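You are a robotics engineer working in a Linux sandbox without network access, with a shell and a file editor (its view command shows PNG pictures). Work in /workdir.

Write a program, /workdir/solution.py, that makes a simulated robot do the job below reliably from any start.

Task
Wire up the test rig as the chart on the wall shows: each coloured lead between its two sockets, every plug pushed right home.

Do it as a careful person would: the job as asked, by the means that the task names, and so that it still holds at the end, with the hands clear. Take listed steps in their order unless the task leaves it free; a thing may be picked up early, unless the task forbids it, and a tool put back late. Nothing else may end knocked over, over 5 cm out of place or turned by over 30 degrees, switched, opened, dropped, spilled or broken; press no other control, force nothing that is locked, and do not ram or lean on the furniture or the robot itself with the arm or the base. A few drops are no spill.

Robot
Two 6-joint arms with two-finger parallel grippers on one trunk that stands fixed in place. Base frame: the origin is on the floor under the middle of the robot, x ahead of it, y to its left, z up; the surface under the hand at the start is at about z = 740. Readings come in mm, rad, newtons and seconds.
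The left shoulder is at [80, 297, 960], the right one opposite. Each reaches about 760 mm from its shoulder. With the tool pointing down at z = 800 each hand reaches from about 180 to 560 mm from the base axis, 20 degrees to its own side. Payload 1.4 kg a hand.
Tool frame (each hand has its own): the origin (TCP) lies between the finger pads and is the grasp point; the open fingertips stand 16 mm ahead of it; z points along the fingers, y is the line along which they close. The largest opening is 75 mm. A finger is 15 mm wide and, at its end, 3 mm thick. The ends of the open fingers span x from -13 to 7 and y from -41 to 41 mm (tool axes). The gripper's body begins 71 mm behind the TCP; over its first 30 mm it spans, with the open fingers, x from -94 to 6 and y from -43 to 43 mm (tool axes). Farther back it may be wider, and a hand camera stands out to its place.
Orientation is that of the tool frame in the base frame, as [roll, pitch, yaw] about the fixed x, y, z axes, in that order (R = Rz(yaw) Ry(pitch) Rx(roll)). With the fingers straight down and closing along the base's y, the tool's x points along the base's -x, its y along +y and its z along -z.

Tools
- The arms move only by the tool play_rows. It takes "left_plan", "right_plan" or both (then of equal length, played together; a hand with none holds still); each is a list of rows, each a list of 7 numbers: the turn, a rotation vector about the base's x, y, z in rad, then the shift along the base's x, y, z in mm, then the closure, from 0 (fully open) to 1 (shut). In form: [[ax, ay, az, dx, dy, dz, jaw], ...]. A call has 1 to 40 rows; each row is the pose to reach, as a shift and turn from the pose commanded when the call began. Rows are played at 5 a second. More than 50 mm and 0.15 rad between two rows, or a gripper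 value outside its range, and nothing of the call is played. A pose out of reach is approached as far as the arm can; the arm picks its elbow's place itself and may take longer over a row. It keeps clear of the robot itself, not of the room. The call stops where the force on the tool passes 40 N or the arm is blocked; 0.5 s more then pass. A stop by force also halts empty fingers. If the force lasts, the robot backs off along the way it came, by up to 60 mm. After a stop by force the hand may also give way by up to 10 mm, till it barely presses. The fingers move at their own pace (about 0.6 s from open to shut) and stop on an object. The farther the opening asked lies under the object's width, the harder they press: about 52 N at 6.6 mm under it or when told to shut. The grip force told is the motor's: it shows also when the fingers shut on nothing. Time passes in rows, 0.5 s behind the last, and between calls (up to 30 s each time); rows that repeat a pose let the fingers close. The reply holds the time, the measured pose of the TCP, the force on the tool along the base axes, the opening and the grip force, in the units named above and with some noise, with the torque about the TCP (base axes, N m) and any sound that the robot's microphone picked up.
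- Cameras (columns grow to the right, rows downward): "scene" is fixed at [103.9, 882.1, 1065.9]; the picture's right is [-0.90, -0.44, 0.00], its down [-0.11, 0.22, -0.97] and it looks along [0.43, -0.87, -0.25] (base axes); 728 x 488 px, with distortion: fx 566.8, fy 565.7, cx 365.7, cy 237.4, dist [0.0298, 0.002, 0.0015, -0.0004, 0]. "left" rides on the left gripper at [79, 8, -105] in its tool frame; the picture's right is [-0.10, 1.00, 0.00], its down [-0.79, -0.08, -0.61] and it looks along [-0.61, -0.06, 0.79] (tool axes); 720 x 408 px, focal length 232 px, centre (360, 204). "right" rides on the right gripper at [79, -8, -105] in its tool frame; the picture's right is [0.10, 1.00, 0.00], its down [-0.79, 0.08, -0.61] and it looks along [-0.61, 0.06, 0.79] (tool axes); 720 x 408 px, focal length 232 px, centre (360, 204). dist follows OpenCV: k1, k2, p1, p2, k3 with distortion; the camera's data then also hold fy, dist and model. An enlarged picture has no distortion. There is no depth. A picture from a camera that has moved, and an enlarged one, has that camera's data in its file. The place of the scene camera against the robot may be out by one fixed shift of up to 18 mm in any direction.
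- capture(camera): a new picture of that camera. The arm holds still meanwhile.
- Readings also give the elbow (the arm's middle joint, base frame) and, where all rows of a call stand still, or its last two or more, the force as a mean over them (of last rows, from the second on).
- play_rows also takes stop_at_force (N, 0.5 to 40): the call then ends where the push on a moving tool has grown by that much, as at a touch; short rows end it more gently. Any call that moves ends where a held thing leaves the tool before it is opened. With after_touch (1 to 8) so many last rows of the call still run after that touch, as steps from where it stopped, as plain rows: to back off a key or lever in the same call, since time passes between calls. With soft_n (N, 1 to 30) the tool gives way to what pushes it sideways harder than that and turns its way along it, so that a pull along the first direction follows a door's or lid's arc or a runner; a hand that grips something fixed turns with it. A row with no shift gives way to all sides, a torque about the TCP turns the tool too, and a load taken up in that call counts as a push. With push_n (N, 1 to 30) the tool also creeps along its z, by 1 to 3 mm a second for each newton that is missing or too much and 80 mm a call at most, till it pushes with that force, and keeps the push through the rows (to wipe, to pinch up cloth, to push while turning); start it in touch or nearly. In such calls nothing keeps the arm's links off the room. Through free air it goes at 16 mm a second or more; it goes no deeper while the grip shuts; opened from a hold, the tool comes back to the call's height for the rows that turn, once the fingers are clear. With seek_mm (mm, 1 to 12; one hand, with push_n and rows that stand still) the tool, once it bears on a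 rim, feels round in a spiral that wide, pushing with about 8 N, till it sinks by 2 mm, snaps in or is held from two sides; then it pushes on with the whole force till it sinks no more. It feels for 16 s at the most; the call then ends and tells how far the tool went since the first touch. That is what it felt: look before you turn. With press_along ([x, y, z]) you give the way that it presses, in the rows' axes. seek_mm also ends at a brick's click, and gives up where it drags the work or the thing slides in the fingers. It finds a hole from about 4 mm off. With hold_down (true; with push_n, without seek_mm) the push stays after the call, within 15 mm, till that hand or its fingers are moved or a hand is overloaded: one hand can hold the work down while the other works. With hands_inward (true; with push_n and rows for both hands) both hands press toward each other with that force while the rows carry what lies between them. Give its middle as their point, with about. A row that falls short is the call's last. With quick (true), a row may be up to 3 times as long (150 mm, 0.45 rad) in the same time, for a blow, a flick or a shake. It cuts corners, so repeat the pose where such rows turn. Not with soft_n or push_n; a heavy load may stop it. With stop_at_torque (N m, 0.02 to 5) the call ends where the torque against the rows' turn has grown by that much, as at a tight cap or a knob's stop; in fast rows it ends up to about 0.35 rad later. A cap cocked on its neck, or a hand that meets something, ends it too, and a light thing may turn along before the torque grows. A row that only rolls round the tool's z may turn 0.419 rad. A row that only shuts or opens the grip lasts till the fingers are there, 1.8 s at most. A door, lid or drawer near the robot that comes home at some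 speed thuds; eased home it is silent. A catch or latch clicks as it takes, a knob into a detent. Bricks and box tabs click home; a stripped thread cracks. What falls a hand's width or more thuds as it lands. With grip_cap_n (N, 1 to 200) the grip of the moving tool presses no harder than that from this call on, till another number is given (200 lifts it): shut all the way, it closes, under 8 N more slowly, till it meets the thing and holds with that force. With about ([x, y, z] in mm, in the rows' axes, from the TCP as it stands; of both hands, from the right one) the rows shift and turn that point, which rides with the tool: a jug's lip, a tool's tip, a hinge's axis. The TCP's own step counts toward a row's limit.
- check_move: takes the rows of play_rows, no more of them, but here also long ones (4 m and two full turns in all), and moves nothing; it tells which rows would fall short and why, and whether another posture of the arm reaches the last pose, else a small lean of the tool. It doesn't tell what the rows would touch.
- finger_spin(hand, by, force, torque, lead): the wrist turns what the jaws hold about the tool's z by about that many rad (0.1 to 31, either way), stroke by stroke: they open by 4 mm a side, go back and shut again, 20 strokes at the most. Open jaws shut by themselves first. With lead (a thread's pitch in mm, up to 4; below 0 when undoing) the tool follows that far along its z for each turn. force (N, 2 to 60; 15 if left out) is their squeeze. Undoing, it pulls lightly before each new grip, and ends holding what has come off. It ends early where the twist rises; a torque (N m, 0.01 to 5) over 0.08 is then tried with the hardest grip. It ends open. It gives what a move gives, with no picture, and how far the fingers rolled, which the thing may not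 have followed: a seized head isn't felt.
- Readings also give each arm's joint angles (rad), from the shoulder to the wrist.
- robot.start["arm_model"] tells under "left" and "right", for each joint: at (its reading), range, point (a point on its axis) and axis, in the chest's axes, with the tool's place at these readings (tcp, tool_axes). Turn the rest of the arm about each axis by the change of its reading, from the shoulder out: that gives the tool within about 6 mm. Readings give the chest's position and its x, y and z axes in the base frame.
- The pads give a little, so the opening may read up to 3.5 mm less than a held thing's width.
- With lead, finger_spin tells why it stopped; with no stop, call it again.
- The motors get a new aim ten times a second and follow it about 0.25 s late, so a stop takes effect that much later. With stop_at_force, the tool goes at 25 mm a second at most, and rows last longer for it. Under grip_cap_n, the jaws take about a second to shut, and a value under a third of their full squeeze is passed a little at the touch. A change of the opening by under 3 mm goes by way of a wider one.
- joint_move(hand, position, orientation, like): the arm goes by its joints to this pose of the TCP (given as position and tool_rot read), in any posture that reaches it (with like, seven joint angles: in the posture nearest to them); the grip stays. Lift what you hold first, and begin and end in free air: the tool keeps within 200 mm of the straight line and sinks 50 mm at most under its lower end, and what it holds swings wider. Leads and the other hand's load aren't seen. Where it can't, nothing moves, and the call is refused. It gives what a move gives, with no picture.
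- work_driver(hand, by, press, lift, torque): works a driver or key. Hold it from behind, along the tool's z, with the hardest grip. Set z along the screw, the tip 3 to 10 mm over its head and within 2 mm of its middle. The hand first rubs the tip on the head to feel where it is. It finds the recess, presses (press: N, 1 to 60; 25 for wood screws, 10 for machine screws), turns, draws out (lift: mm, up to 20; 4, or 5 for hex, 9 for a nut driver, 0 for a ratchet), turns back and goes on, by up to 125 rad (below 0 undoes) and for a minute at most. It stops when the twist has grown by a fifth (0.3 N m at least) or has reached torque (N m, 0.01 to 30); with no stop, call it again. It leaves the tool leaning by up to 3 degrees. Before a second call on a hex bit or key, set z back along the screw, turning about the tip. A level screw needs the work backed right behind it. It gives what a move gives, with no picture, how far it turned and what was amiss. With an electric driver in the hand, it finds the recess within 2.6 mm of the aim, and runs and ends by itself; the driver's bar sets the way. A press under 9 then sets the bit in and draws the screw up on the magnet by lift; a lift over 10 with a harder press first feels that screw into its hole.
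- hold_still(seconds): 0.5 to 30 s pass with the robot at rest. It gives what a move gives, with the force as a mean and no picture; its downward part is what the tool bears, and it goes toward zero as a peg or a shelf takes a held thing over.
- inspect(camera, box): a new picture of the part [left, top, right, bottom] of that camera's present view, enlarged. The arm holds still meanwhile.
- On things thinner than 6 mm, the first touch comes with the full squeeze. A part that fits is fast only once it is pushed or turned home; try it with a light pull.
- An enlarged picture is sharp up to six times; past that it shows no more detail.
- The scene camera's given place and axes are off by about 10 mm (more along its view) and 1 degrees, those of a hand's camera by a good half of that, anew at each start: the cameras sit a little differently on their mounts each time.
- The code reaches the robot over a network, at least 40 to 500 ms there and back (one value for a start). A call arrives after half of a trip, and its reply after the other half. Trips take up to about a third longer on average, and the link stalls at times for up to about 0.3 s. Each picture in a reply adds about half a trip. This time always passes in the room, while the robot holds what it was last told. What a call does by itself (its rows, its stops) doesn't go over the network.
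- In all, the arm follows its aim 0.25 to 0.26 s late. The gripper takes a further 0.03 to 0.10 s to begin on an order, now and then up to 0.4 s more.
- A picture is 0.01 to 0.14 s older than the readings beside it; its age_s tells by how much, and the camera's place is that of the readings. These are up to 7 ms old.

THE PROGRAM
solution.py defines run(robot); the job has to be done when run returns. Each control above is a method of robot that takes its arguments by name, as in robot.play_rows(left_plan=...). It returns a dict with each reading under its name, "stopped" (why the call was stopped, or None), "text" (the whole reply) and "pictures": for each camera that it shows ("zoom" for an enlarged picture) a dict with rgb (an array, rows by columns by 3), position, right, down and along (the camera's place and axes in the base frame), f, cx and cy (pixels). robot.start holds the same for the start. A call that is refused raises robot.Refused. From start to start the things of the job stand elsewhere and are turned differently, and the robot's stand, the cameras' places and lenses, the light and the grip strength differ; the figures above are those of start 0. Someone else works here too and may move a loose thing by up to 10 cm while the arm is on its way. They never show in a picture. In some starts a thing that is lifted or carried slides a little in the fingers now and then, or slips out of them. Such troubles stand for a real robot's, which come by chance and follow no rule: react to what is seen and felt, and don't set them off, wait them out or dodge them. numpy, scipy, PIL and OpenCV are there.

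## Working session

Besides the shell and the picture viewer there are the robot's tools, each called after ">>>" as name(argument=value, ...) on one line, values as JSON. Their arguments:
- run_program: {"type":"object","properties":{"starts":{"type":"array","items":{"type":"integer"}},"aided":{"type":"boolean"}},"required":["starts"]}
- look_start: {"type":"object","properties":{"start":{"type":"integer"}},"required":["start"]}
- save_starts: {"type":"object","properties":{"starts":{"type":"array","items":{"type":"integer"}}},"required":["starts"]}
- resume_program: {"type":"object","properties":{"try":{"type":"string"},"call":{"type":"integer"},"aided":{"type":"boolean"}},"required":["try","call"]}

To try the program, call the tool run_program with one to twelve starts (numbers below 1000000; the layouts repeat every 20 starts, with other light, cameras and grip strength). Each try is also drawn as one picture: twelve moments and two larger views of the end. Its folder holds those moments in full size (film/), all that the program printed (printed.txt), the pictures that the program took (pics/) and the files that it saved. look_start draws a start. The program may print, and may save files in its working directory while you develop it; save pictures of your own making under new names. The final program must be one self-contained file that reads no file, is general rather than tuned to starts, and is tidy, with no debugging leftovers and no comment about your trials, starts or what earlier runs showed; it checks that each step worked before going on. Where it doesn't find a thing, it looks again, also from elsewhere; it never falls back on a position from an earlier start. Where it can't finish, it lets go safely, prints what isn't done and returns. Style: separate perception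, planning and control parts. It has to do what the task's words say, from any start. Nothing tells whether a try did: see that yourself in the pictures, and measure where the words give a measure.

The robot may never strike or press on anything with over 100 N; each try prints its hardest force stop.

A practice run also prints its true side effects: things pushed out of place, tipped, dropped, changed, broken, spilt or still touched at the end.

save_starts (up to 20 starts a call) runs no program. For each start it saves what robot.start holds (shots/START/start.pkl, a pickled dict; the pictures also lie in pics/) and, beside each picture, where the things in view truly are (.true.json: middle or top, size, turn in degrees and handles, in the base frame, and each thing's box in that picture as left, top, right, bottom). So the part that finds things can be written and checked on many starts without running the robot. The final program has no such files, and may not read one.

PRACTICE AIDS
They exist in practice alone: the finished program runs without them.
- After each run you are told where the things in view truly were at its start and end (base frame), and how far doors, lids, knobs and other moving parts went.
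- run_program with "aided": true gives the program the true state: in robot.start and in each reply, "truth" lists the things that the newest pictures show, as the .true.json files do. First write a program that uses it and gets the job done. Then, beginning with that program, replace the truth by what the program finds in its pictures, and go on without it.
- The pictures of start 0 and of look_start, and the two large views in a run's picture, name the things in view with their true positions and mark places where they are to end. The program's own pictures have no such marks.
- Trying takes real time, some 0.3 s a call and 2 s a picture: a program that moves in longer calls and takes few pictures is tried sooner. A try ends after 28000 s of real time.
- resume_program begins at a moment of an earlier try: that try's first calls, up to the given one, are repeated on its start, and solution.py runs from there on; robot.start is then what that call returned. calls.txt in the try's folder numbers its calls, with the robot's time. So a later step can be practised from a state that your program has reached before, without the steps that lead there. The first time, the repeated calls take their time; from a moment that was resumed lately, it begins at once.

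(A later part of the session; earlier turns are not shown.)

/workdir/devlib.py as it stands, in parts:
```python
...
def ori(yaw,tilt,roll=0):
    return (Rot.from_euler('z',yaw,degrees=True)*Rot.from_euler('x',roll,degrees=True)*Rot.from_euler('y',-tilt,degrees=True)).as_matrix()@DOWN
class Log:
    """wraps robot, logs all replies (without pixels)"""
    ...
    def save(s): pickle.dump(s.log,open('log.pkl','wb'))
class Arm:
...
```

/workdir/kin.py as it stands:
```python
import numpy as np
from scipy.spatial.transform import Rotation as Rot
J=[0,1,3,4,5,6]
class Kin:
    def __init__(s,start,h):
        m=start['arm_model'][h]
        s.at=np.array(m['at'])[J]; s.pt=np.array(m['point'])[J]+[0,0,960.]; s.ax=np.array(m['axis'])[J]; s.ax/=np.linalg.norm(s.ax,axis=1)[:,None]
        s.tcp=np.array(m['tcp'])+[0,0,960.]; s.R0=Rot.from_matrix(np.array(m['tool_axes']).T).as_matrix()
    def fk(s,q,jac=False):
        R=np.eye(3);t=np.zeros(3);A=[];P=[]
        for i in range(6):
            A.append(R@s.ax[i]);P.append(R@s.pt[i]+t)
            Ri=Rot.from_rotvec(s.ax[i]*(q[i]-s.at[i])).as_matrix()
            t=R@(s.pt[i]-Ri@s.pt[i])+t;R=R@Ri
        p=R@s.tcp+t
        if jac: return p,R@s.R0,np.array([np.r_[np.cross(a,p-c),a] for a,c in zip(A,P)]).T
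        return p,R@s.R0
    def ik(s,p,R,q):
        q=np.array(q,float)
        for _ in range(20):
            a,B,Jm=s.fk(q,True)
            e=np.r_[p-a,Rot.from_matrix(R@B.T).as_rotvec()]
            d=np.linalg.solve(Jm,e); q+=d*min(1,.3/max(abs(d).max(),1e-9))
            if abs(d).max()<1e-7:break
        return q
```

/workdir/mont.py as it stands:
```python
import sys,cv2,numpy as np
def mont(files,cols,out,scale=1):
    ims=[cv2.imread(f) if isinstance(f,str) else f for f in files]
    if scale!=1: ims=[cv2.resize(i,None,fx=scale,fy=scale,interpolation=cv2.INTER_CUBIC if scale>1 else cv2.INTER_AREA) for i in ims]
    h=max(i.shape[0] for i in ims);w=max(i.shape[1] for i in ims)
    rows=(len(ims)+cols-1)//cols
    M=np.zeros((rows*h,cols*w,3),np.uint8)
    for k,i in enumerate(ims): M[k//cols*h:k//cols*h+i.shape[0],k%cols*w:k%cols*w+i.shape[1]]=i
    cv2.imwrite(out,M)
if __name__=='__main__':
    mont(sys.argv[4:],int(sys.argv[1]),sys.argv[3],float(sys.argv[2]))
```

View /workdir/v/a.png

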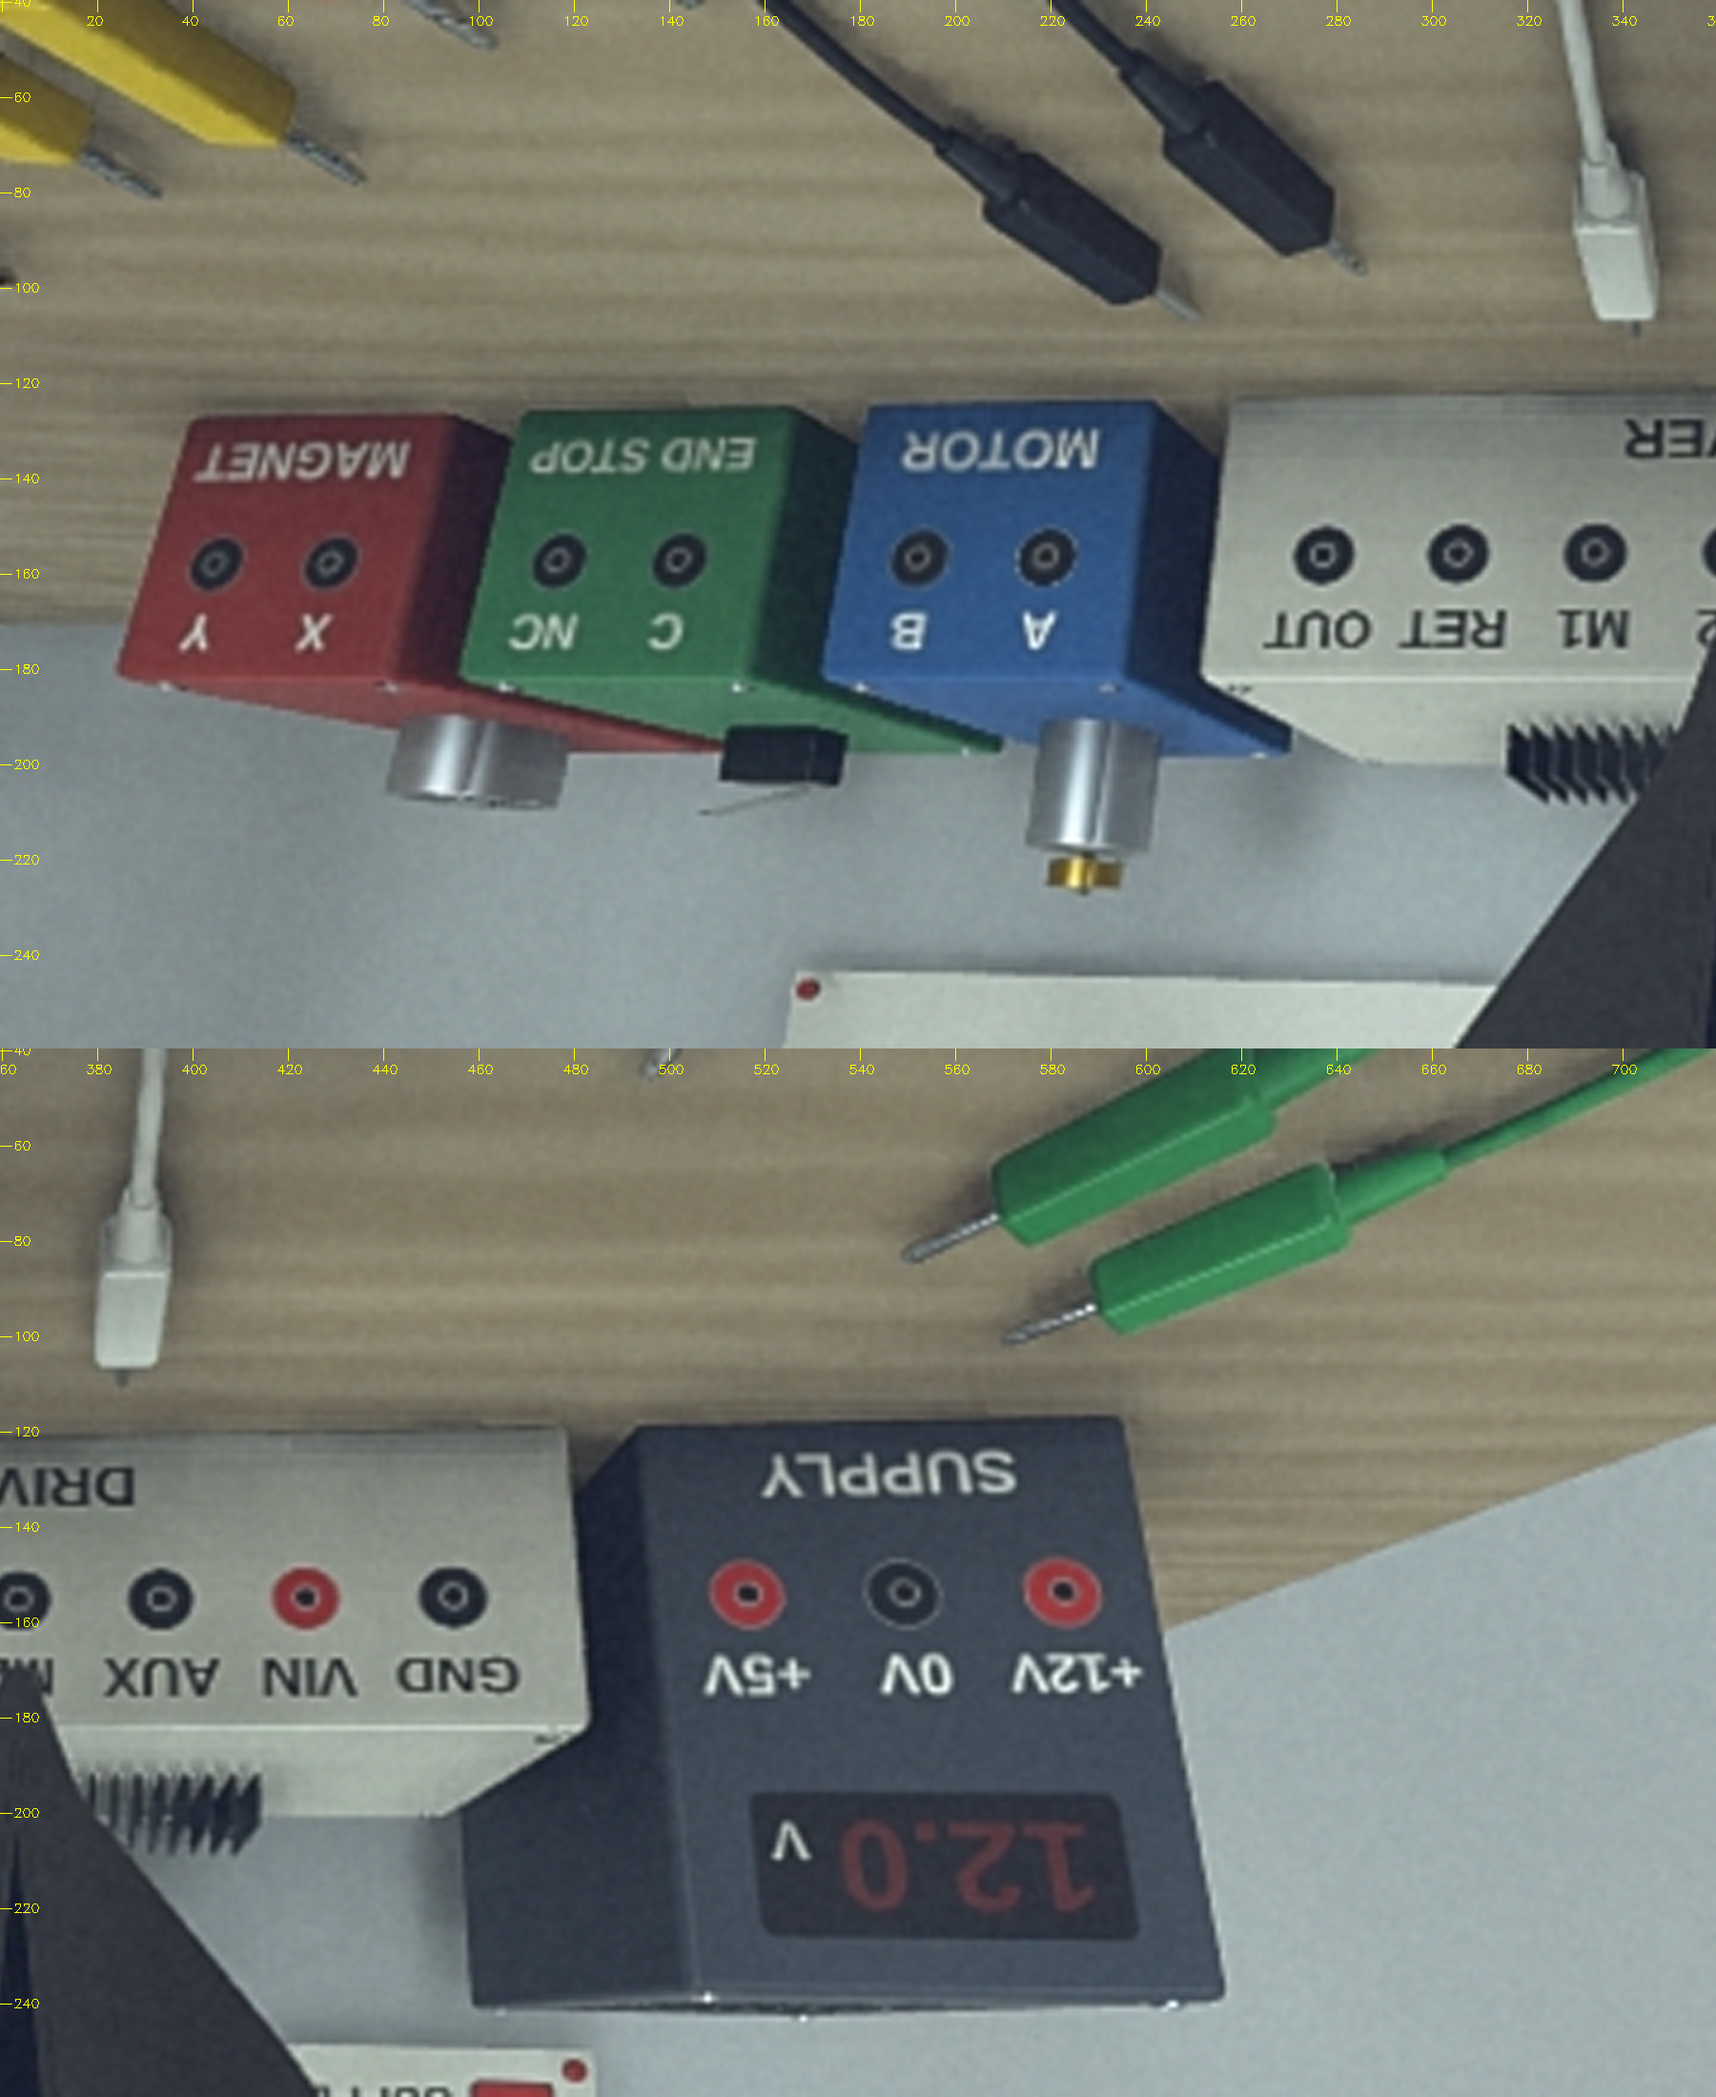

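```bash
cd /workdir; cat > fit1.py <<'E'
import numpy as np,json,cv2
from scipy.optimize import least_squares
from scipy.spatial.transform import Rotation as Rot
np.set_printoptions(precision=2,suppress=True,linewidth=200)
def U(x,y):
    x/=.9644;y/=.9644
    return ((x/5-.4,y/5-.4+40) if y<1100 else (x/5-.4+360,(y-1100)/5-.4+40))
S=[U(*p) for p in [(218,570),(335,569),(565,566),(687,566),(929,564),(1058,562),(1339,560),(1475,559),(1613,558),(20,1617),(162,1617),(309,1616),(458,1615),(756,1612),(915,1611),(1075,1610)]][::-1]
C=[[(1135,1434),(645,1443),(1241,2020),(710,2020)],[(573,1445),(1246,403),(598,1747),(1215,687)],[(1167,406),(881,411),(1137,688),(832,687)],[(802,411),(532,416),(748,686),(466,686)],[(457,419),(193,424),(385,685),(119,684)]]
C=[[U(*p) for p in c] for c in C]
tips=[((492,441,-125),U(1015,1358)),((468,406,-125),U(913,1275)),((495,261,-91),U(123,1400)),((494,219,-91),U(1655,338)),((472,161,-72),U(1380,275)),((485,121,-72),U(1213,322))]
cam=json.load(open('runs/002_start0/pics/010_left.json'))
R0=np.array([cam['right'],cam['down'],cam['along']]).T
box=[0]*3+[1]*7+[2]*2+[3]*2+[4]*2;off=[1,0,-1,3,2,1,0,-1,-2,-3,.5,-.5,.5,-.5,.5,-.5]
def res(x):
    R=Rot.from_rotvec(x[:3]).as_matrix()@R0;t=x[3:6]
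    def pr(P):
        c=R.T@(np.array(P)-t);return c[:2]/c[2]*232+[359.5,203.5]
    def W(y,z): return [x[6]-(y-250)*np.sin(x[7]),250+(y-250)*np.cos(x[7]),740+z]
    pitch,h=x[8:10];yc=x[10:15];w=x[[15,16,17,17,17]];H=x[[18,19,19,19,19]]
    r=[pr(W(yc[b]+o*pitch,h))-s for b,o,s in zip(box,off,S)]
    for b in range(5):
        for (sy,z),u in zip([(1,0),(-1,0),(1,H[b]),(-1,H[b])],C[b]): r.append((pr(W(yc[b]+sy*w[b]/2,z))-u)*.5)
    for (a,b,yaw),u in tips:
        yaw=np.radians(yaw+90);r.append((pr([a+26*np.cos(yaw),b+26*np.sin(yaw),746])-u)*.5)
    return np.concatenate(r)
x=np.r_[0,0,0,cam['position'],555,0,32,40,430,240,60,-30,-120,110,240,70,130,70]
o=least_squares(res,x);print(o.x,np.degrees(o.x[:3]),np.degrees(o.x[7]),cam['position']);print(o.fun.reshape(-1,2).T)
E
python3 fit1.py
```

```text
[  -0.07   -0.01    0.01  312.37  252.03  879.89  551.14    0.     32.32   40.55  429.76  237.91   56.54  -38.32 -133.15  101.01  248.1    73.95  127.16   70.71] [-4.16 -0.69  0.52] 0.10899880769671641 [307.1, 256.2, 876.2]
[[-0.01 -0.25 -0.06  0.08  0.02  0.13 -0.23  0.15  0.05  0.06  0.44  0.53  0.44  0.42  0.35  0.53 -0.04  0.7   0.31 -0.32 -0.11 -0.11 -0.14 -0.18 -0.3  -0.36 -0.88 -0.38 -0.35 -0.62 -0.23 -0.52
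  -0.63 -0.17 -0.25 -0.72  0.04 -0.14  0.18  0.13 -0.05 -0.12]
 [-0.08 -0.02  0.04 -0.08 -0.04 -0.    0.24  0.09  0.12  0.14  0.19 -0.01 -0.02  0.18 -0.05 -0.07 -0.07 -0.06  0.46 -0.5  -0.11  0.01 -0.03 -0.15 -0.14 -0.1  -0.26 -0.17  0.05  0.06 -0.07 -0.08
  -0.1  -0.11  0.02  0.12 -0.05 -0.1   0.02  0.3  -0.01 -0.13]]
```

```bash
cd /workdir; cat > an3.py <<'E'
import pickle,json
from kin import *
from devlib import ori
st=pickle.load(open('shots/0/start.pkl','rb'))
K=Kin(st,'left');rg=np.degrees(np.array(st['arm_model']['left']['range'])[J]);print(rg.T)
for p,yaw,tilt in [((450,200,1080),0,80),((520,240,790),0,38),((520,460,790),0,38),((520,0,790),0,38),((520,-150,790),0,38),((560,-200,790),0,38),((400,240,757),0,38),((350,240,757),0,38),((300,240,757),0,38),((450,240,757),90,38),((450,240,757),-90,38),((450,0,757),60,38),((450,0,757),90,38),((450,0,757),-90,38),((450,440,757),-60,38),((450,440,757),-90,38),((450,440,757),90,38)]:
    try:
        q=K.ik(np.array(p,float),ori(yaw,tilt),K.at);print(p,yaw,tilt,np.degrees(q),np.linalg.norm(K.fk(q)[0]-p).round(2))
    except Exception as e: print(p,e)
for s in range(20):
    T={}
    for c in ['left','right','scene']:
        for t in json.load(open(f'shots/{s}/pics/000_{c}.true.json'))['things']:
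            if 'plug' in t['name']: T[(t['name'][0],*t['centre'])]=t['yaw']+90
    print(s,' '.join(f'{k[0]}({k[1]:.0f},{k[2]:.0f},{k[3]:.0f},{v:.0f})' for k,v in T.items()))
E
python3 an3.py
```

```text
[[-148.  -88.    2.  -88.    2. -118.]
 [ 173.  118.  175.   88.  178.  118.]]
(450, 200, 1080) 0 80 [ 23.15 -19.2  132.79 -12.74 112.78   4.24] 0.0
(520, 240, 790) 0 38 [  8.7   33.95 112.88  -4.51  95.34   6.87] 0.0
(520, 460, 790) 0 38 [-22.19  38.46 104.25   1.4   76.56 -17.82] 0.0
(520, 0, 790) 0 38 [ 37.4   52.14  77.73  18.31 111.96  31.07] 0.0
(520, -150, 790) 0 38 [ 48.9   78.16  26.23  48.51 117.53  42.15] 33.04
(560, -200, 790) 0 38 [ 48.54  80.93  18.33  55.38 115.04  42.95] 101.19
(400, 240, 757) 0 38 [ 12.43  23.63 144.73 -25.7   97.62   9.85] 0.0
(350, 240, 757) 0 38 [ 15.11  17.68 156.24 -30.95  99.24  12.01] 0.0
(300, 240, 757) 0 38 [ 19.21  11.74 167.11 -35.27 101.69  15.35] 0.0
(450, 240, 757) 90 38 [ 18.12  49.58  89.04  55.05 125.81 112.56] 0.0
(450, 240, 757) -90 38 [ -1.14  42.92 101.45  36.51  52.01 -91.44] 0.0
(450, 0, 757) 60 38 [ 45.19  73.27  41.55  76.75 126.45 109.02] 0.0
(450, 0, 757) 90 38 [ 43.27  92.94   3.03 111.78 116.85 139.17] 36.23
(450, 0, 757) -90 38 [ 30.78  49.72  89.63  18.86  58.07 -52.91] 0.0
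(450, 440, 757) -60 38 [-29.15  45.57  96.3   37.46  52.   -88.92] 0.0
(450, 440, 757) -90 38 [ -28.05   57.82   73.33   69.02   57.08 -124.06] 0.0
(450, 440, 757) 90 38 [-10.51  42.22 103.04  26.64 127.25  76.76] 0.0
0 g(492,441,746,-35) g(468,406,746,-35) r(424,336,746,-14) r(413,295,746,-14) w(495,261,746,-1) w(494,219,746,-1) b(472,161,746,18) b(485,121,746,18) o(408,92,746,13) o(413,55,746,8)
1 g(421,434,746,-36) g(397,400,746,-36) r(489,352,746,6) r(493,310,746,6) w(439,255,746,7) w(444,213,746,7) b(450,157,746,5) b(453,115,746,5) o(427,68,746,-11) o(419,27,746,-11)
2 g(421,398,746,-5) g(417,357,746,-5) r(429,315,746,10) r(434,271,746,13) w(494,225,746,-12) w(480,186,746,-18) b(457,136,746,-1) b(456,94,746,-1) o(421,27,746,-14) o(411,-14,746,-14)
3 g(493,320,746,8) g(499,278,746,8) r(503,238,746,-2) r(502,196,746,-2) w(477,147,746,10) w(485,105,746,10) b(442,69,746,0) b(442,27,746,0) o(442,-31,746,-15) o(430,-71,746,-15)
4 g(476,395,746,17) g(472,371,746,20) r(463,292,746,-16) r(467,271,746,-6) w(471,201,746,-12) w(462,160,746,-12) b(487,115,746,-6) b(485,73,746,-5) o(490,27,746,-35) o(465,-6,746,-39)
5 g(457,302,746,-33) g(435,266,746,-33) r(502,245,746,-16) r(491,204,746,-16) w(506,140,746,-13) w(497,99,746,-13) b(492,32,746,2) b(493,-10,746,2) o(425,-48,746,4) o(428,-90,746,4)
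6 g(478,458,746,1) g(479,416,746,1) r(487,373,746,2) r(489,331,746,2) w(474,254,746,-11) w(467,213,746,-11) b(503,165,746,-10) b(495,124,746,-10) o(382,145,746,-10) o(375,103,746,-10)
7 g(432,383,746,27) g(451,346,746,27) r(470,284,746,4) r(472,242,746,1) w(485,195,746,3) w(474,158,746,2) b(426,118,746,-16) b(443,74,746,-13) o(479,15,746,-1) o(478,-27,746,-1)
8 g(438,387,746,-25) g(421,349,746,-25) r(488,302,746,-15) r(477,262,746,-15) w(468,204,746,-10) w(460,163,746,-10) b(427,119,746,-13) b(417,78,746,-13) o(474,31,746,3) o(476,-11,746,3)
9 g(405,385,746,-12) g(396,344,746,-12) r(384,301,746,12) r(392,260,746,12) w(398,215,746,11) w(406,174,746,11) b(451,117,746,-9) b(445,75,746,-9) o(359,38,746,11) o(378,2,746,15)
10 g(486,337,746,10) g(493,295,746,10) r(428,209,746,15) r(450,171,746,22) w(439,107,746,-16) w(424,68,746,-15) b(418,26,746,11) b(426,-16,746,11) o(426,-59,746,15) o(435,-100,746,15)
11 g(456,393,746,-17) g(444,353,746,-17) r(422,241,746,-12) r(414,200,746,-12) w(388,151,746,8) w(394,109,746,8) b(450,68,746,-4) b(447,26,746,-4) o(376,3,746,-17) o(364,-38,746,-17)
12 g(485,309,746,31) g(506,273,746,31) r(494,188,746,-6) r(488,148,746,-8) w(461,105,746,17) w(473,65,746,12) b(457,6,746,5) b(469,-23,746,1) o(448,-71,746,9) o(455,-112,746,9)
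13 g(453,389,746,-29) g(432,352,746,-29) r(473,307,746,1) r(474,265,746,1) w(475,218,746,8) w(481,176,746,8) b(434,117,746,1) b(435,75,746,1) o(438,26,746,5) o(441,-15,746,5)
14 g(397,418,746,-2) g(396,376,746,-2) r(484,365,746,-10) r(477,324,746,-10) w(500,261,746,-24) w(483,222,746,-24) b(436,174,746,6) b(440,132,746,6) o(460,64,746,0) o(459,22,746,0)
15 g(468,408,746,-20) g(454,368,746,-20) r(469,322,746,-7) r(463,281,746,-7) w(489,209,746,-16) w(477,168,746,-16) b(489,107,746,-9) b(482,65,746,-9) o(476,21,746,7) o(478,-20,746,5)
16 g(445,367,746,17) g(458,327,746,17) r(482,267,746,0) r(482,225,746,0) w(459,153,746,-11) w(437,125,746,-9) b(439,67,746,-34) b(421,30,746,-35) o(494,-24,746,-4) o(491,-66,746,-4)
17 g(383,381,746,-10) g(376,340,746,-10) r(381,286,746,5) r(384,244,746,5) w(400,207,746,17) w(410,168,746,12) b(363,111,746,-89) b(372,85,746,246) o(423,52,746,-13) o(415,11,746,-16)
18 g(438,300,746,18) g(440,267,746,18) r(483,196,746,7) r(486,158,746,4) w(481,94,746,4) w(484,52,746,4) b(481,15,746,2) b(482,-27,746,2) o(473,-67,746,6) o(477,-109,746,3)
19 g(385,392,746,32) g(418,365,746,37) r(429,302,746,-7) r(444,260,746,-5) w(423,206,746,-16) w(411,166,746,-16) b(435,112,746,17) b(444,71,746,17) o(424,35,746,7) o(430,-5,746,3)
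```

```bash
cd /workdir; cat >> devlib.py <<'E'
def both(L,Rr,pl,pr,hold=2):
    D=[(np.array(p,float)-a.cp,Rot.from_matrix(R@a.cR.T).as_rotvec()) for a,(p,R) in ((L,pl),(Rr,pr))]
    n=int(max(max(np.ceil(np.linalg.norm(d)/45),np.ceil(np.linalg.norm(w)/.14),1) for d,w in D))
    pl_={}
    for a,(d,w) in zip((L,Rr),D):
        rows=[[*map(float,w*i/n),*map(float,d*i/n),a.jaw] for i in range(1,n+1)]
        pl_[a.h+'_plan']=rows+[rows[-1]]*hold
        a.cp=a.cp+d;a.cR=Rot.from_rotvec(w).as_matrix()@a.cR
    r=L.robot.play_rows(**pl_)
    if r['stopped']: print('stopped',r['stopped'])
E
cat > solution.py <<'E'
import sys; sys.path.insert(0,'/workdir')
from devlib import *
def run(robot):
    robot=Log(robot)
    L=Arm(robot,'left');Rr=Arm(robot,'right')
    try:
        for k,(a,b) in enumerate([(((380,200,900),0,35),((380,-130,900),0,35)),(((440,330,830),0,38),((440,-30,830),0,38)),(((440,100,830),0,38),((440,-220,830),0,38)),(((400,280,900),0,0),((400,-50,900),0,0)),(((450,200,1080),0,80),((380,-250,900),30,35))]):
            both(L,Rr,(a[0],ori(*a[1:])),(b[0],ori(*b[1:])))
            robot.capture(camera='left');robot.capture(camera='right')
            if k==0:
                robot.inspect(camera='left',box=[240,120,480,256]);robot.inspect(camera='right',box=[240,120,480,256])
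        robot.inspect(camera='left',box=[180,0,540,204])
    finally: robot.save()
E
```

```text
(no output)
```

>>> run_program(starts=[1,2,3,4,5,9,10,12,17,18])

```text
start 1: the program ran to its end; ended at 17 s after 18 calls; force stops 0; side effects: none; picture: runs/004_start1/film.png
truly, at the start (base frame, mm): green test lead middle [320.0, 482.0, 742.0]; green test plug middle [421.0, 434.0, 746.0], turned -126.0 degrees; green test plug middle [397.0, 400.0, 746.0], turned -126.0 degrees; red test lead middle [381.0, 319.0, 742.0]; red test plug middle [489.0, 352.0, 746.0], turned -84.0 degrees; red test plug middle [493.0, 310.0, 746.0], turned -84.0 degrees; white test lead middle [332.0, 220.0, 742.0]; white test plug middle [439.0, 255.0, 746.0], turned -83.0 degrees; white test plug middle [444.0, 213.0, 746.0], turned -83.0 degrees; black test lead middle [342.0, 127.0, 742.0]; black test plug middle [450.0, 157.0, 746.0], turned -85.0 degrees; black test plug middle [453.0, 115.0, 746.0], turned -85.0 degrees; orange test lead middle [315.0, 68.0, 742.0]; orange test plug middle [427.0, 68.0, 746.0], turned -101.0 degrees; orange test plug middle [419.0, 27.0, 746.0], turned -101.0 degrees; yellow test lead middle [349.0, -16.0, 742.0]
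truly, at the end (base frame, mm): green test lead middle [320.0, 482.0, 742.0]; green test plug middle [421.0, 434.0, 746.0], turned -126.0 degrees; green test plug middle [397.0, 400.0, 746.0], turned -126.0 degrees; red test lead middle [381.0, 319.0, 742.0]; red test plug middle [489.0, 352.0, 746.0], turned -84.0 degrees; red test plug middle [493.0, 310.0, 746.0], turned -84.0 degrees; white test lead middle [332.0, 220.0, 742.0]; white test plug middle [439.0, 255.0, 746.0], turned -83.0 degrees; white test plug middle [444.0, 213.0, 746.0], turned -83.0 degrees; black test lead middle [342.0, 127.0, 742.0]; black test plug middle [450.0, 157.0, 746.0], turned -85.0 degrees; black test plug middle [453.0, 115.0, 746.0], turned -85.0 degrees; orange test lead middle [315.0, 68.0, 742.0]; orange test plug middle [427.0, 68.0, 746.0], turned -101.0 degrees; orange test plug middle [419.0, 27.0, 746.0], turned -101.0 degrees; yellow test lead middle [349.0, -16.0, 742.0]

start 2: the program ran to its end; ended at 18 s after 18 calls; force stops 0; side effects: none; picture: runs/004_start2/film.png
truly, at the start (base frame, mm): green test lead middle [310.0, 387.0, 742.0]; green test plug middle [421.0, 398.0, 746.0], turned -95.0 degrees; green test plug middle [417.0, 357.0, 746.0], turned -95.0 degrees; red test lead middle [324.0, 272.0, 744.0]; red test plug middle [429.0, 315.0, 746.0], turned -80.0 degrees; red test plug middle [434.0, 271.0, 746.0], turned -77.0 degrees; white test lead middle [381.0, 234.0, 742.0]; white test plug middle [494.0, 225.0, 746.0], turned -102.0 degrees; white test plug middle [480.0, 186.0, 746.0], turned -108.0 degrees; black test lead middle [347.0, 117.0, 742.0]; black test plug middle [457.0, 136.0, 746.0], turned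 -91.0 degrees; black test plug middle [456.0, 94.0, 746.0], turned -91.0 degrees; orange test lead middle [309.0, 33.0, 742.0]; orange test plug middle [421.0, 27.0, 746.0], turned -104.0 degrees; orange test plug middle [411.0, -14.0, 746.0], turned -104.0 degrees; yellow test lead middle [303.0, -62.0, 742.0]
truly, at the end (base frame, mm): green test lead middle [310.0, 387.0, 742.0]; green test plug middle [421.0, 398.0, 746.0], turned -95.0 degrees; green test plug middle [417.0, 357.0, 746.0], turned -95.0 degrees; red test lead middle [324.0, 272.0, 744.0]; red test plug middle [429.0, 315.0, 746.0], turned -80.0 degrees; red test plug middle [434.0, 271.0, 746.0], turned -77.0 degrees; white test lead middle [381.0, 234.0, 742.0]; white test plug middle [494.0, 225.0, 746.0], turned -102.0 degrees; white test plug middle [480.0, 186.0, 746.0], turned -108.0 degrees; black test lead middle [347.0, 117.0, 742.0]; black test plug middle [457.0, 136.0, 746.0], turned -91.0 degrees; black test plug middle [456.0, 94.0, 746.0], turned -91.0 degrees; orange test lead middle [309.0, 33.0, 742.0]; orange test plug middle [421.0, 27.0, 746.0], turned -104.0 degrees; orange test plug middle [411.0, -14.0, 746.0], turned -104.0 degrees; yellow test lead middle [303.0, -62.0, 742.0]

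start 3: the program ran to its end; ended at 19 s after 18 calls; force stops 0; side effects: none; picture: runs/004_start3/film.png
truly, at the start (base frame, mm): green test lead middle [387.0, 285.0, 742.0]; green test plug middle [493.0, 320.0, 746.0], turned -82.0 degrees; green test plug middle [499.0, 278.0, 746.0], turned -82.0 degrees; red test lead middle [393.0, 220.0, 742.0]; red test plug middle [503.0, 238.0, 746.0], turned -92.0 degrees; red test plug middle [502.0, 196.0, 746.0], turned -92.0 degrees; white test lead middle [373.0, 106.0, 742.0]; white test plug middle [477.0, 147.0, 746.0], turned -80.0 degrees; white test plug middle [485.0, 105.0, 746.0], turned -80.0 degrees; black test lead middle [332.0, 48.0, 742.0]; black test plug middle [442.0, 69.0, 746.0], turned -90.0 degrees; black test plug middle [442.0, 27.0, 746.0], turned -90.0 degrees; orange test lead middle [330.0, -22.0, 742.0]; orange test plug middle [442.0, -31.0, 746.0], turned -105.0 degrees; orange test plug middle [430.0, -71.0, 746.0], turned -105.0 degrees; yellow test lead middle [345.0, -134.0, 742.0]
truly, at the end (base frame, mm): green test lead middle [387.0, 285.0, 742.0]; green test plug middle [493.0, 320.0, 746.0], turned -82.0 degrees; green test plug middle [499.0, 278.0, 746.0], turned -82.0 degrees; red test lead middle [393.0, 220.0, 742.0]; red test plug middle [503.0, 238.0, 746.0], turned -92.0 degrees; red test plug middle [502.0, 196.0, 746.0], turned -92.0 degrees; white test lead middle [373.0, 106.0, 742.0]; white test plug middle [477.0, 147.0, 746.0], turned -80.0 degrees; white test plug middle [485.0, 105.0, 746.0], turned -80.0 degrees; black test lead middle [332.0, 48.0, 742.0]; black test plug middle [442.0, 69.0, 746.0], turned -90.0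 degrees; black test plug middle [442.0, 27.0, 746.0], turned -90.0 degrees; orange test lead middle [330.0, -22.0, 742.0]; orange test plug middle [442.0, -31.0, 746.0], turned -105.0 degrees; orange test plug middle [430.0, -71.0, 746.0], turned -105.0 degrees; yellow test lead middle [345.0, -134.0, 742.0]

start 4: the program ran to its end; ended at 14 s after 18 calls; force stops 0; side effects: none; picture: runs/004_start4/film.png
truly, at the start (base frame, mm): green test lead middle [368.0, 356.0, 743.0]; green test plug middle [476.0, 395.0, 746.0], turned -73.0 degrees; green test plug middle [472.0, 371.0, 746.0], turned -70.0 degrees; red test lead middle [357.0, 299.0, 742.0]; red test plug middle [463.0, 292.0, 746.0], turned -106.0 degrees; red test plug middle [467.0, 271.0, 746.0], turned -96.0 degrees; white test lead middle [359.0, 203.0, 742.0]; white test plug middle [471.0, 201.0, 746.0], turned -102.0 degrees; white test plug middle [462.0, 160.0, 746.0], turned -102.0 degrees; black test lead middle [376.0, 101.0, 744.0]; black test plug middle [487.0, 115.0, 746.0], turned -96.0 degrees; black test plug middle [485.0, 73.0, 746.0], turned -95.0 degrees; orange test lead middle [390.0, 77.0, 744.0]; orange test plug middle [490.0, 27.0, 746.0], turned -125.0 degrees; orange test plug middle [465.0, -6.0, 746.0], turned -129.0 degrees; yellow test lead middle [350.0, -95.0, 742.0]
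truly, at the end (base frame, mm): green test lead middle [368.0, 356.0, 743.0]; green test plug middle [476.0, 395.0, 746.0], turned -73.0 degrees; green test plug middle [472.0, 371.0, 746.0], turned -70.0 degrees; red test lead middle [357.0, 299.0, 742.0]; red test plug middle [463.0, 292.0, 746.0], turned -106.0 degrees; red test plug middle [467.0, 271.0, 746.0], turned -96.0 degrees; white test lead middle [359.0, 203.0, 742.0]; white test plug middle [471.0, 201.0, 746.0], turned -102.0 degrees; white test plug middle [462.0, 160.0, 746.0], turned -102.0 degrees; black test lead middle [376.0, 101.0, 744.0]; black test plug middle [487.0, 115.0, 746.0], turned -96.0 degrees; black test plug middle [485.0, 73.0, 746.0], turned -95.0 degrees; orange test lead middle [390.0, 77.0, 744.0]; orange test plug middle [490.0, 27.0, 746.0], turned -125.0 degrees; orange test plug middle [465.0, -6.0, 746.0], turned -129.0 degrees; yellow test lead middle [350.0, -95.0, 742.0]

start 5: the program ran to its end; ended at 13 s after 18 calls; force stops 0; side effects: none; picture: runs/004_start5/film.png
truly, at the start (base frame, mm): green test lead middle [353.0, 343.0, 742.0]; green test plug middle [457.0, 302.0, 746.0], turned -123.0 degrees; green test plug middle [435.0, 266.0, 746.0], turned -123.0 degrees; red test lead middle [389.0, 242.0, 742.0]; red test plug middle [502.0, 245.0, 746.0], turned -106.0 degrees; red test plug middle [491.0, 204.0, 746.0], turned -106.0 degrees; white test lead middle [395.0, 144.0, 742.0]; white test plug middle [506.0, 140.0, 746.0], turned -103.0 degrees; white test plug middle [497.0, 99.0, 746.0], turned -103.0 degrees; black test lead middle [383.0, 7.0, 742.0]; black test plug middle [492.0, 32.0, 746.0], turned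 -88.0 degrees; black test plug middle [493.0, -10.0, 746.0], turned -88.0 degrees; orange test lead middle [317.0, -77.0, 742.0]; orange test plug middle [425.0, -48.0, 746.0], turned -86.0 degrees; orange test plug middle [428.0, -90.0, 746.0], turned -86.0 degrees; yellow test lead middle [374.0, -185.0, 742.0]
truly, at the end (base frame, mm): green test lead middle [353.0, 343.0, 742.0]; green test plug middle [457.0, 302.0, 746.0], turned -123.0 degrees; green test plug middle [435.0, 266.0, 746.0], turned -123.0 degrees; red test lead middle [389.0, 242.0, 742.0]; red test plug middle [502.0, 245.0, 746.0], turned -106.0 degrees; red test plug middle [491.0, 204.0, 746.0], turned -106.0 degrees; white test lead middle [395.0, 144.0, 742.0]; white test plug middle [506.0, 140.0, 746.0], turned -103.0 degrees; white test plug middle [497.0, 99.0, 746.0], turned -103.0 degrees; black test lead middle [383.0, 7.0, 742.0]; black test plug middle [492.0, 32.0, 746.0], turned -88.0 degrees; black test plug middle [493.0, -10.0, 746.0], turned -88.0 degrees; orange test lead middle [317.0, -77.0, 742.0]; orange test plug middle [425.0, -48.0, 746.0], turned -86.0 degrees; orange test plug middle [428.0, -90.0, 746.0], turned -86.0 degrees; yellow test lead middle [374.0, -185.0, 742.0]

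start 9: the program ran to its end; ended at 18 s after 18 calls; force stops 0; side effects: none; picture: runs/004_start9/film.png
truly, at the start (base frame, mm): green test lead middle [293.0, 388.0, 742.0]; green test plug middle [405.0, 385.0, 746.0], turned -102.0 degrees; green test plug middle [396.0, 344.0, 746.0], turned -102.0 degrees; red test lead middle [280.0, 259.0, 742.0]; red test plug middle [384.0, 301.0, 746.0], turned -78.0 degrees; red test plug middle [392.0, 260.0, 746.0], turned -78.0 degrees; white test lead middle [294.0, 173.0, 742.0]; white test plug middle [398.0, 215.0, 746.0], turned -79.0 degrees; white test plug middle [406.0, 174.0, 746.0], turned -79.0 degrees; black test lead middle [340.0, 113.0, 742.0]; black test plug middle [451.0, 117.0, 746.0], turned -99.0 degrees; black test plug middle [445.0, 75.0, 746.0], turned -99.0 degrees; orange test lead middle [264.0, -13.0, 742.0]; orange test plug middle [359.0, 38.0, 746.0], turned -79.0 degrees; orange test plug middle [378.0, 2.0, 746.0], turned -75.0 degrees; yellow test lead middle [252.0, -61.0, 744.0]
truly, at the end (base frame, mm): green test lead middle [293.0, 388.0, 742.0]; green test plug middle [405.0, 385.0, 746.0], turned -102.0 degrees; green test plug middle [396.0, 344.0, 746.0], turned -102.0 degrees; red test lead middle [280.0, 259.0, 742.0]; red test plug middle [384.0, 301.0, 746.0], turned -78.0 degrees; red test plug middle [392.0, 260.0, 746.0], turned -78.0 degrees; white test lead middle [294.0, 173.0, 742.0]; white test plug middle [398.0, 215.0, 746.0], turned -79.0 degrees; white test plug middle [406.0, 174.0, 746.0], turned -79.0 degrees; black test lead middle [340.0, 113.0, 742.0]; black test plug middle [451.0, 117.0, 746.0], turned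 -99.0 degrees; black test plug middle [445.0, 75.0, 746.0], turned -99.0 degrees; orange test lead middle [264.0, -13.0, 742.0]; orange test plug middle [359.0, 38.0, 746.0], turned -79.0 degrees; orange test plug middle [378.0, 2.0, 746.0], turned -75.0 degrees; yellow test lead middle [252.0, -61.0, 744.0]

start 10: the program ran to its end; ended at 13 s after 18 calls; force stops 0; side effects: none; picture: runs/004_start10/film.png
truly, at the start (base frame, mm): green test lead middle [381.0, 298.0, 742.0]; green test plug middle [486.0, 337.0, 746.0], turned -80.0 degrees; green test plug middle [493.0, 295.0, 746.0], turned -80.0 degrees; red test lead middle [337.0, 150.0, 743.0]; red test plug middle [428.0, 209.0, 746.0], turned -75.0 degrees; red test plug middle [450.0, 171.0, 746.0], turned -68.0 degrees; white test lead middle [327.0, 121.0, 745.0]; white test plug middle [439.0, 107.0, 746.0], turned -106.0 degrees; white test plug middle [424.0, 68.0, 746.0], turned -105.0 degrees; black test lead middle [314.0, -16.0, 742.0]; black test plug middle [418.0, 26.0, 746.0], turned -79.0 degrees; black test plug middle [426.0, -16.0, 746.0], turned -79.0 degrees; orange test lead middle [325.0, -109.0, 744.0]; orange test plug middle [426.0, -59.0, 746.0], turned -75.0 degrees; orange test plug middle [435.0, -100.0, 746.0], turned -75.0 degrees; yellow test lead middle [288.0, -168.0, 743.0]
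truly, at the end (base frame, mm): green test lead middle [381.0, 298.0, 742.0]; green test plug middle [486.0, 337.0, 746.0], turned -80.0 degrees; green test plug middle [493.0, 295.0, 746.0], turned -80.0 degrees; red test lead middle [337.0, 150.0, 743.0]; red test plug middle [428.0, 209.0, 746.0], turned -75.0 degrees; red test plug middle [450.0, 171.0, 746.0], turned -68.0 degrees; white test lead middle [327.0, 121.0, 745.0]; white test plug middle [439.0, 107.0, 746.0], turned -106.0 degrees; white test plug middle [424.0, 68.0, 746.0], turned -105.0 degrees; black test lead middle [314.0, -16.0, 742.0]; black test plug middle [418.0, 26.0, 746.0], turned -79.0 degrees; black test plug middle [426.0, -16.0, 746.0], turned -79.0 degrees; orange test lead middle [325.0, -109.0, 744.0]; orange test plug middle [426.0, -59.0, 746.0], turned -75.0 degrees; orange test plug middle [435.0, -100.0, 746.0], turned -75.0 degrees; yellow test lead middle [288.0, -168.0, 743.0]

start 12: the program ran to its end; ended at 13 s after 18 calls; force stops 0; side effects: none; picture: runs/004_start12/film.png
truly, at the start (base frame, mm): green test lead middle [402.0, 233.0, 743.0]; green test plug middle [485.0, 309.0, 746.0], turned -59.0 degrees; green test plug middle [506.0, 273.0, 746.0], turned -59.0 degrees; red test lead middle [382.0, 183.0, 743.0]; red test plug middle [494.0, 188.0, 746.0], turned -96.0 degrees; red test plug middle [488.0, 148.0, 746.0], turned -98.0 degrees; white test lead middle [362.0, 53.0, 742.0]; white test plug middle [461.0, 105.0, 746.0], turned -73.0 degrees; white test plug middle [473.0, 65.0, 746.0], turned -78.0 degrees; black test lead middle [354.0, -21.0, 742.0]; black test plug middle [457.0, 6.0, 746.0], turned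 -85.0 degrees; black test plug middle [469.0, -23.0, 746.0], turned -89.0 degrees; orange test lead middle [343.0, -109.0, 742.0]; orange test plug middle [448.0, -71.0, 746.0], turned -81.0 degrees; orange test plug middle [455.0, -112.0, 746.0], turned -81.0 degrees; yellow test lead middle [316.0, -196.0, 742.0]
truly, at the end (base frame, mm): green test lead middle [402.0, 233.0, 743.0]; green test plug middle [485.0, 309.0, 746.0], turned -59.0 degrees; green test plug middle [506.0, 273.0, 746.0], turned -59.0 degrees; red test lead middle [382.0, 183.0, 743.0]; red test plug middle [494.0, 188.0, 746.0], turned -96.0 degrees; red test plug middle [488.0, 148.0, 746.0], turned -98.0 degrees; white test lead middle [362.0, 53.0, 742.0]; white test plug middle [461.0, 105.0, 746.0], turned -73.0 degrees; white test plug middle [473.0, 65.0, 746.0], turned -78.0 degrees; black test lead middle [354.0, -21.0, 742.0]; black test plug middle [457.0, 6.0, 746.0], turned -85.0 degrees; black test plug middle [469.0, -23.0, 746.0], turned -89.0 degrees; orange test lead middle [343.0, -109.0, 742.0]; orange test plug middle [448.0, -71.0, 746.0], turned -81.0 degrees; orange test plug middle [455.0, -112.0, 746.0], turned -81.0 degrees; yellow test lead middle [316.0, -196.0, 742.0]

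start 17: the program ran to its end; ended at 14 s after 18 calls; force stops 0; side effects: none; picture: runs/004_start17/film.png
truly, at the start (base frame, mm): green test lead middle [271.0, 380.0, 742.0]; green test plug middle [383.0, 381.0, 746.0], turned -100.0 degrees; green test plug middle [376.0, 340.0, 746.0], turned -100.0 degrees; red test lead middle [273.0, 255.0, 742.0]; red test plug middle [381.0, 286.0, 746.0], turned -85.0 degrees; red test plug middle [384.0, 244.0, 746.0], turned -85.0 degrees; white test lead middle [298.0, 162.0, 742.0]; white test plug middle [400.0, 207.0, 746.0], turned -73.0 degrees; white test plug middle [410.0, 168.0, 746.0], turned -78.0 degrees; black test lead middle [261.0, 82.0, 754.0]; black test plug middle [363.0, 111.0, 746.0], turned -179.0 degrees; black test plug middle [372.0, 85.0, 746.0], turned 156.0 degrees; orange test lead middle [312.0, 56.0, 743.0]; orange test plug middle [423.0, 52.0, 746.0], turned -103.0 degrees; orange test plug middle [415.0, 11.0, 746.0], turned -106.0 degrees; yellow test lead middle [258.0, -65.0, 742.0]
truly, at the end (base frame, mm): green test lead middle [271.0, 380.0, 742.0]; green test plug middle [383.0, 381.0, 746.0], turned -100.0 degrees; green test plug middle [376.0, 340.0, 746.0], turned -100.0 degrees; red test lead middle [273.0, 255.0, 742.0]; red test plug middle [381.0, 286.0, 746.0], turned -85.0 degrees; red test plug middle [384.0, 244.0, 746.0], turned -85.0 degrees; white test lead middle [298.0, 162.0, 742.0]; white test plug middle [400.0, 207.0, 746.0], turned -73.0 degrees; white test plug middle [410.0, 168.0, 746.0], turned -78.0 degrees; black test lead middle [261.0, 82.0, 754.0]; black test plug middle [363.0, 111.0, 746.0], turned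 -179.0 degrees; black test plug middle [372.0, 85.0, 746.0], turned 156.0 degrees; orange test lead middle [312.0, 56.0, 743.0]; orange test plug middle [423.0, 52.0, 746.0], turned -103.0 degrees; orange test plug middle [415.0, 11.0, 746.0], turned -106.0 degrees; yellow test lead middle [258.0, -65.0, 742.0]

start 18: the program ran to its end; ended at 22 s after 18 calls; force stops 0; side effects: none; picture: runs/004_start18/film.png
truly, at the start (base frame, mm): green test lead middle [333.0, 255.0, 742.0]; green test plug middle [438.0, 300.0, 746.0], turned -72.0 degrees; green test plug middle [440.0, 267.0, 746.0], turned -72.0 degrees; red test lead middle [375.0, 165.0, 742.0]; red test plug middle [483.0, 196.0, 746.0], turned -83.0 degrees; red test plug middle [486.0, 158.0, 746.0], turned -86.0 degrees; white test lead middle [373.0, 64.0, 742.0]; white test plug middle [481.0, 94.0, 746.0], turned -86.0 degrees; white test plug middle [484.0, 52.0, 746.0], turned -86.0 degrees; black test lead middle [371.0, -9.0, 742.0]; black test plug middle [481.0, 15.0, 746.0], turned -88.0 degrees; black test plug middle [482.0, -27.0, 746.0], turned -88.0 degrees; orange test lead middle [365.0, -97.0, 742.0]; orange test plug middle [473.0, -67.0, 746.0], turned -84.0 degrees; orange test plug middle [477.0, -109.0, 746.0], turned -87.0 degrees; yellow test lead middle [308.0, -207.0, 743.0]
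truly, at the end (base frame, mm): green test lead middle [333.0, 255.0, 742.0]; green test plug middle [438.0, 300.0, 746.0], turned -72.0 degrees; green test plug middle [440.0, 267.0, 746.0], turned -72.0 degrees; red test lead middle [375.0, 165.0, 742.0]; red test plug middle [483.0, 196.0, 746.0], turned -83.0 degrees; red test plug middle [486.0, 158.0, 746.0], turned -86.0 degrees; white test lead middle [373.0, 64.0, 742.0]; white test plug middle [481.0, 94.0, 746.0], turned -86.0 degrees; white test plug middle [484.0, 52.0, 746.0], turned -86.0 degrees; black test lead middle [371.0, -9.0, 742.0]; black test plug middle [481.0, 15.0, 746.0], turned -88.0 degrees; black test plug middle [482.0, -27.0, 746.0], turned -88.0 degrees; orange test lead middle [365.0, -97.0, 742.0]; orange test plug middle [473.0, -67.0, 746.0], turned -84.0 degrees; orange test plug middle [477.0, -109.0, 746.0], turned -87.0 degrees; yellow test lead middle [308.0, -207.0, 743.0]
```

```bash
cd /workdir; ls runs/004_start1/pics | grep png | tr '\n' ' '; ls -l --time-style=full-iso runs/004_*/log.pkl | awk '{print $7,$9}'; python3 mont.py 3 0.9 v/a.png runs/004_start{1,2,3,4,9,12,17,18}/pics/002_left.png runs/004_start12/pics/{003_right,013_left,014_right,018_zoom}.png
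```

```text
000_left.png 000_right.png 000_scene.png 002_left.png 003_right.png 004_zoom.png 005_zoom.png 008_left.png 009_right.png 011_left.png 012_right.png 015_left.png 016_right.png 018_left.png 019_right.png 020_zoom.png 20:15:47.358056746 runs/004_start1/log.pkl
20:15:44.382882693 runs/004_start10/log.pkl
20:16:50.153825703 runs/004_start12/log.pkl
20:16:18.034675620 runs/004_start17/log.pkl
20:15:56.023969169 runs/004_start18/log.pkl
20:16:52.968533785 runs/004_start2/log.pkl
20:16:21.726720607 runs/004_start3/log.pkl
20:16:22.474442893 runs/004_start4/log.pkl
20:16:17.163287729 runs/004_start5/log.pkl
20:15:50.872666086 runs/004_start9/log.pkl[ WARN:0@0.106] global loadsave.cpp:275 findDecoder imread_('runs/004_start12/pics/013_left.png'): can't open/read file: check file path/integrity
[ WARN:0@0.106] global loadsave.cpp:275 findDecoder imread_('runs/004_start12/pics/014_right.png'): can't open/read file: check file path/integrity
[ WARN:0@0.106] global loadsave.cpp:275 findDecoder imread_('runs/004_start12/pics/018_zoom.png'): can't open/read file: check file path/integrity
Traceback (most recent call last):
  File "/workdir/mont.py", line 11, in <module>
    mont(sys.argv[4:],int(sys.argv[1]),sys.argv[3],float(sys.argv[2]))
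    ~~~~^^^^^^^^^^^^^^^^^^^^^^^^^^^^^^^^^^^^^^^^^^^^^^^^^^^^^^^^^^^^^^
  File "/workdir/mont.py", line 4, in mont
    if scale!=1: ims=[cv2.resize(i,None,fx=scale,fy=scale,interpolation=cv2.INTER_CUBIC if scale>1 else cv2.INTER_AREA) for i in ims]
                      ~~~~~~~~~~^^^^^^^^^^^^^^^^^^^^^^^^^^^^^^^^^^^^^^^^^^^^^^^^^^^^^^^^^^^^^^^^^^^^^^^^^^^^^^^^^^^^^^^
cv2.error: OpenCV(4.12.0) /io/opencv/modules/imgproc/src/resize.cpp:4208: error: (-215:Assertion failed) !ssize.empty() in function 'resize'
```

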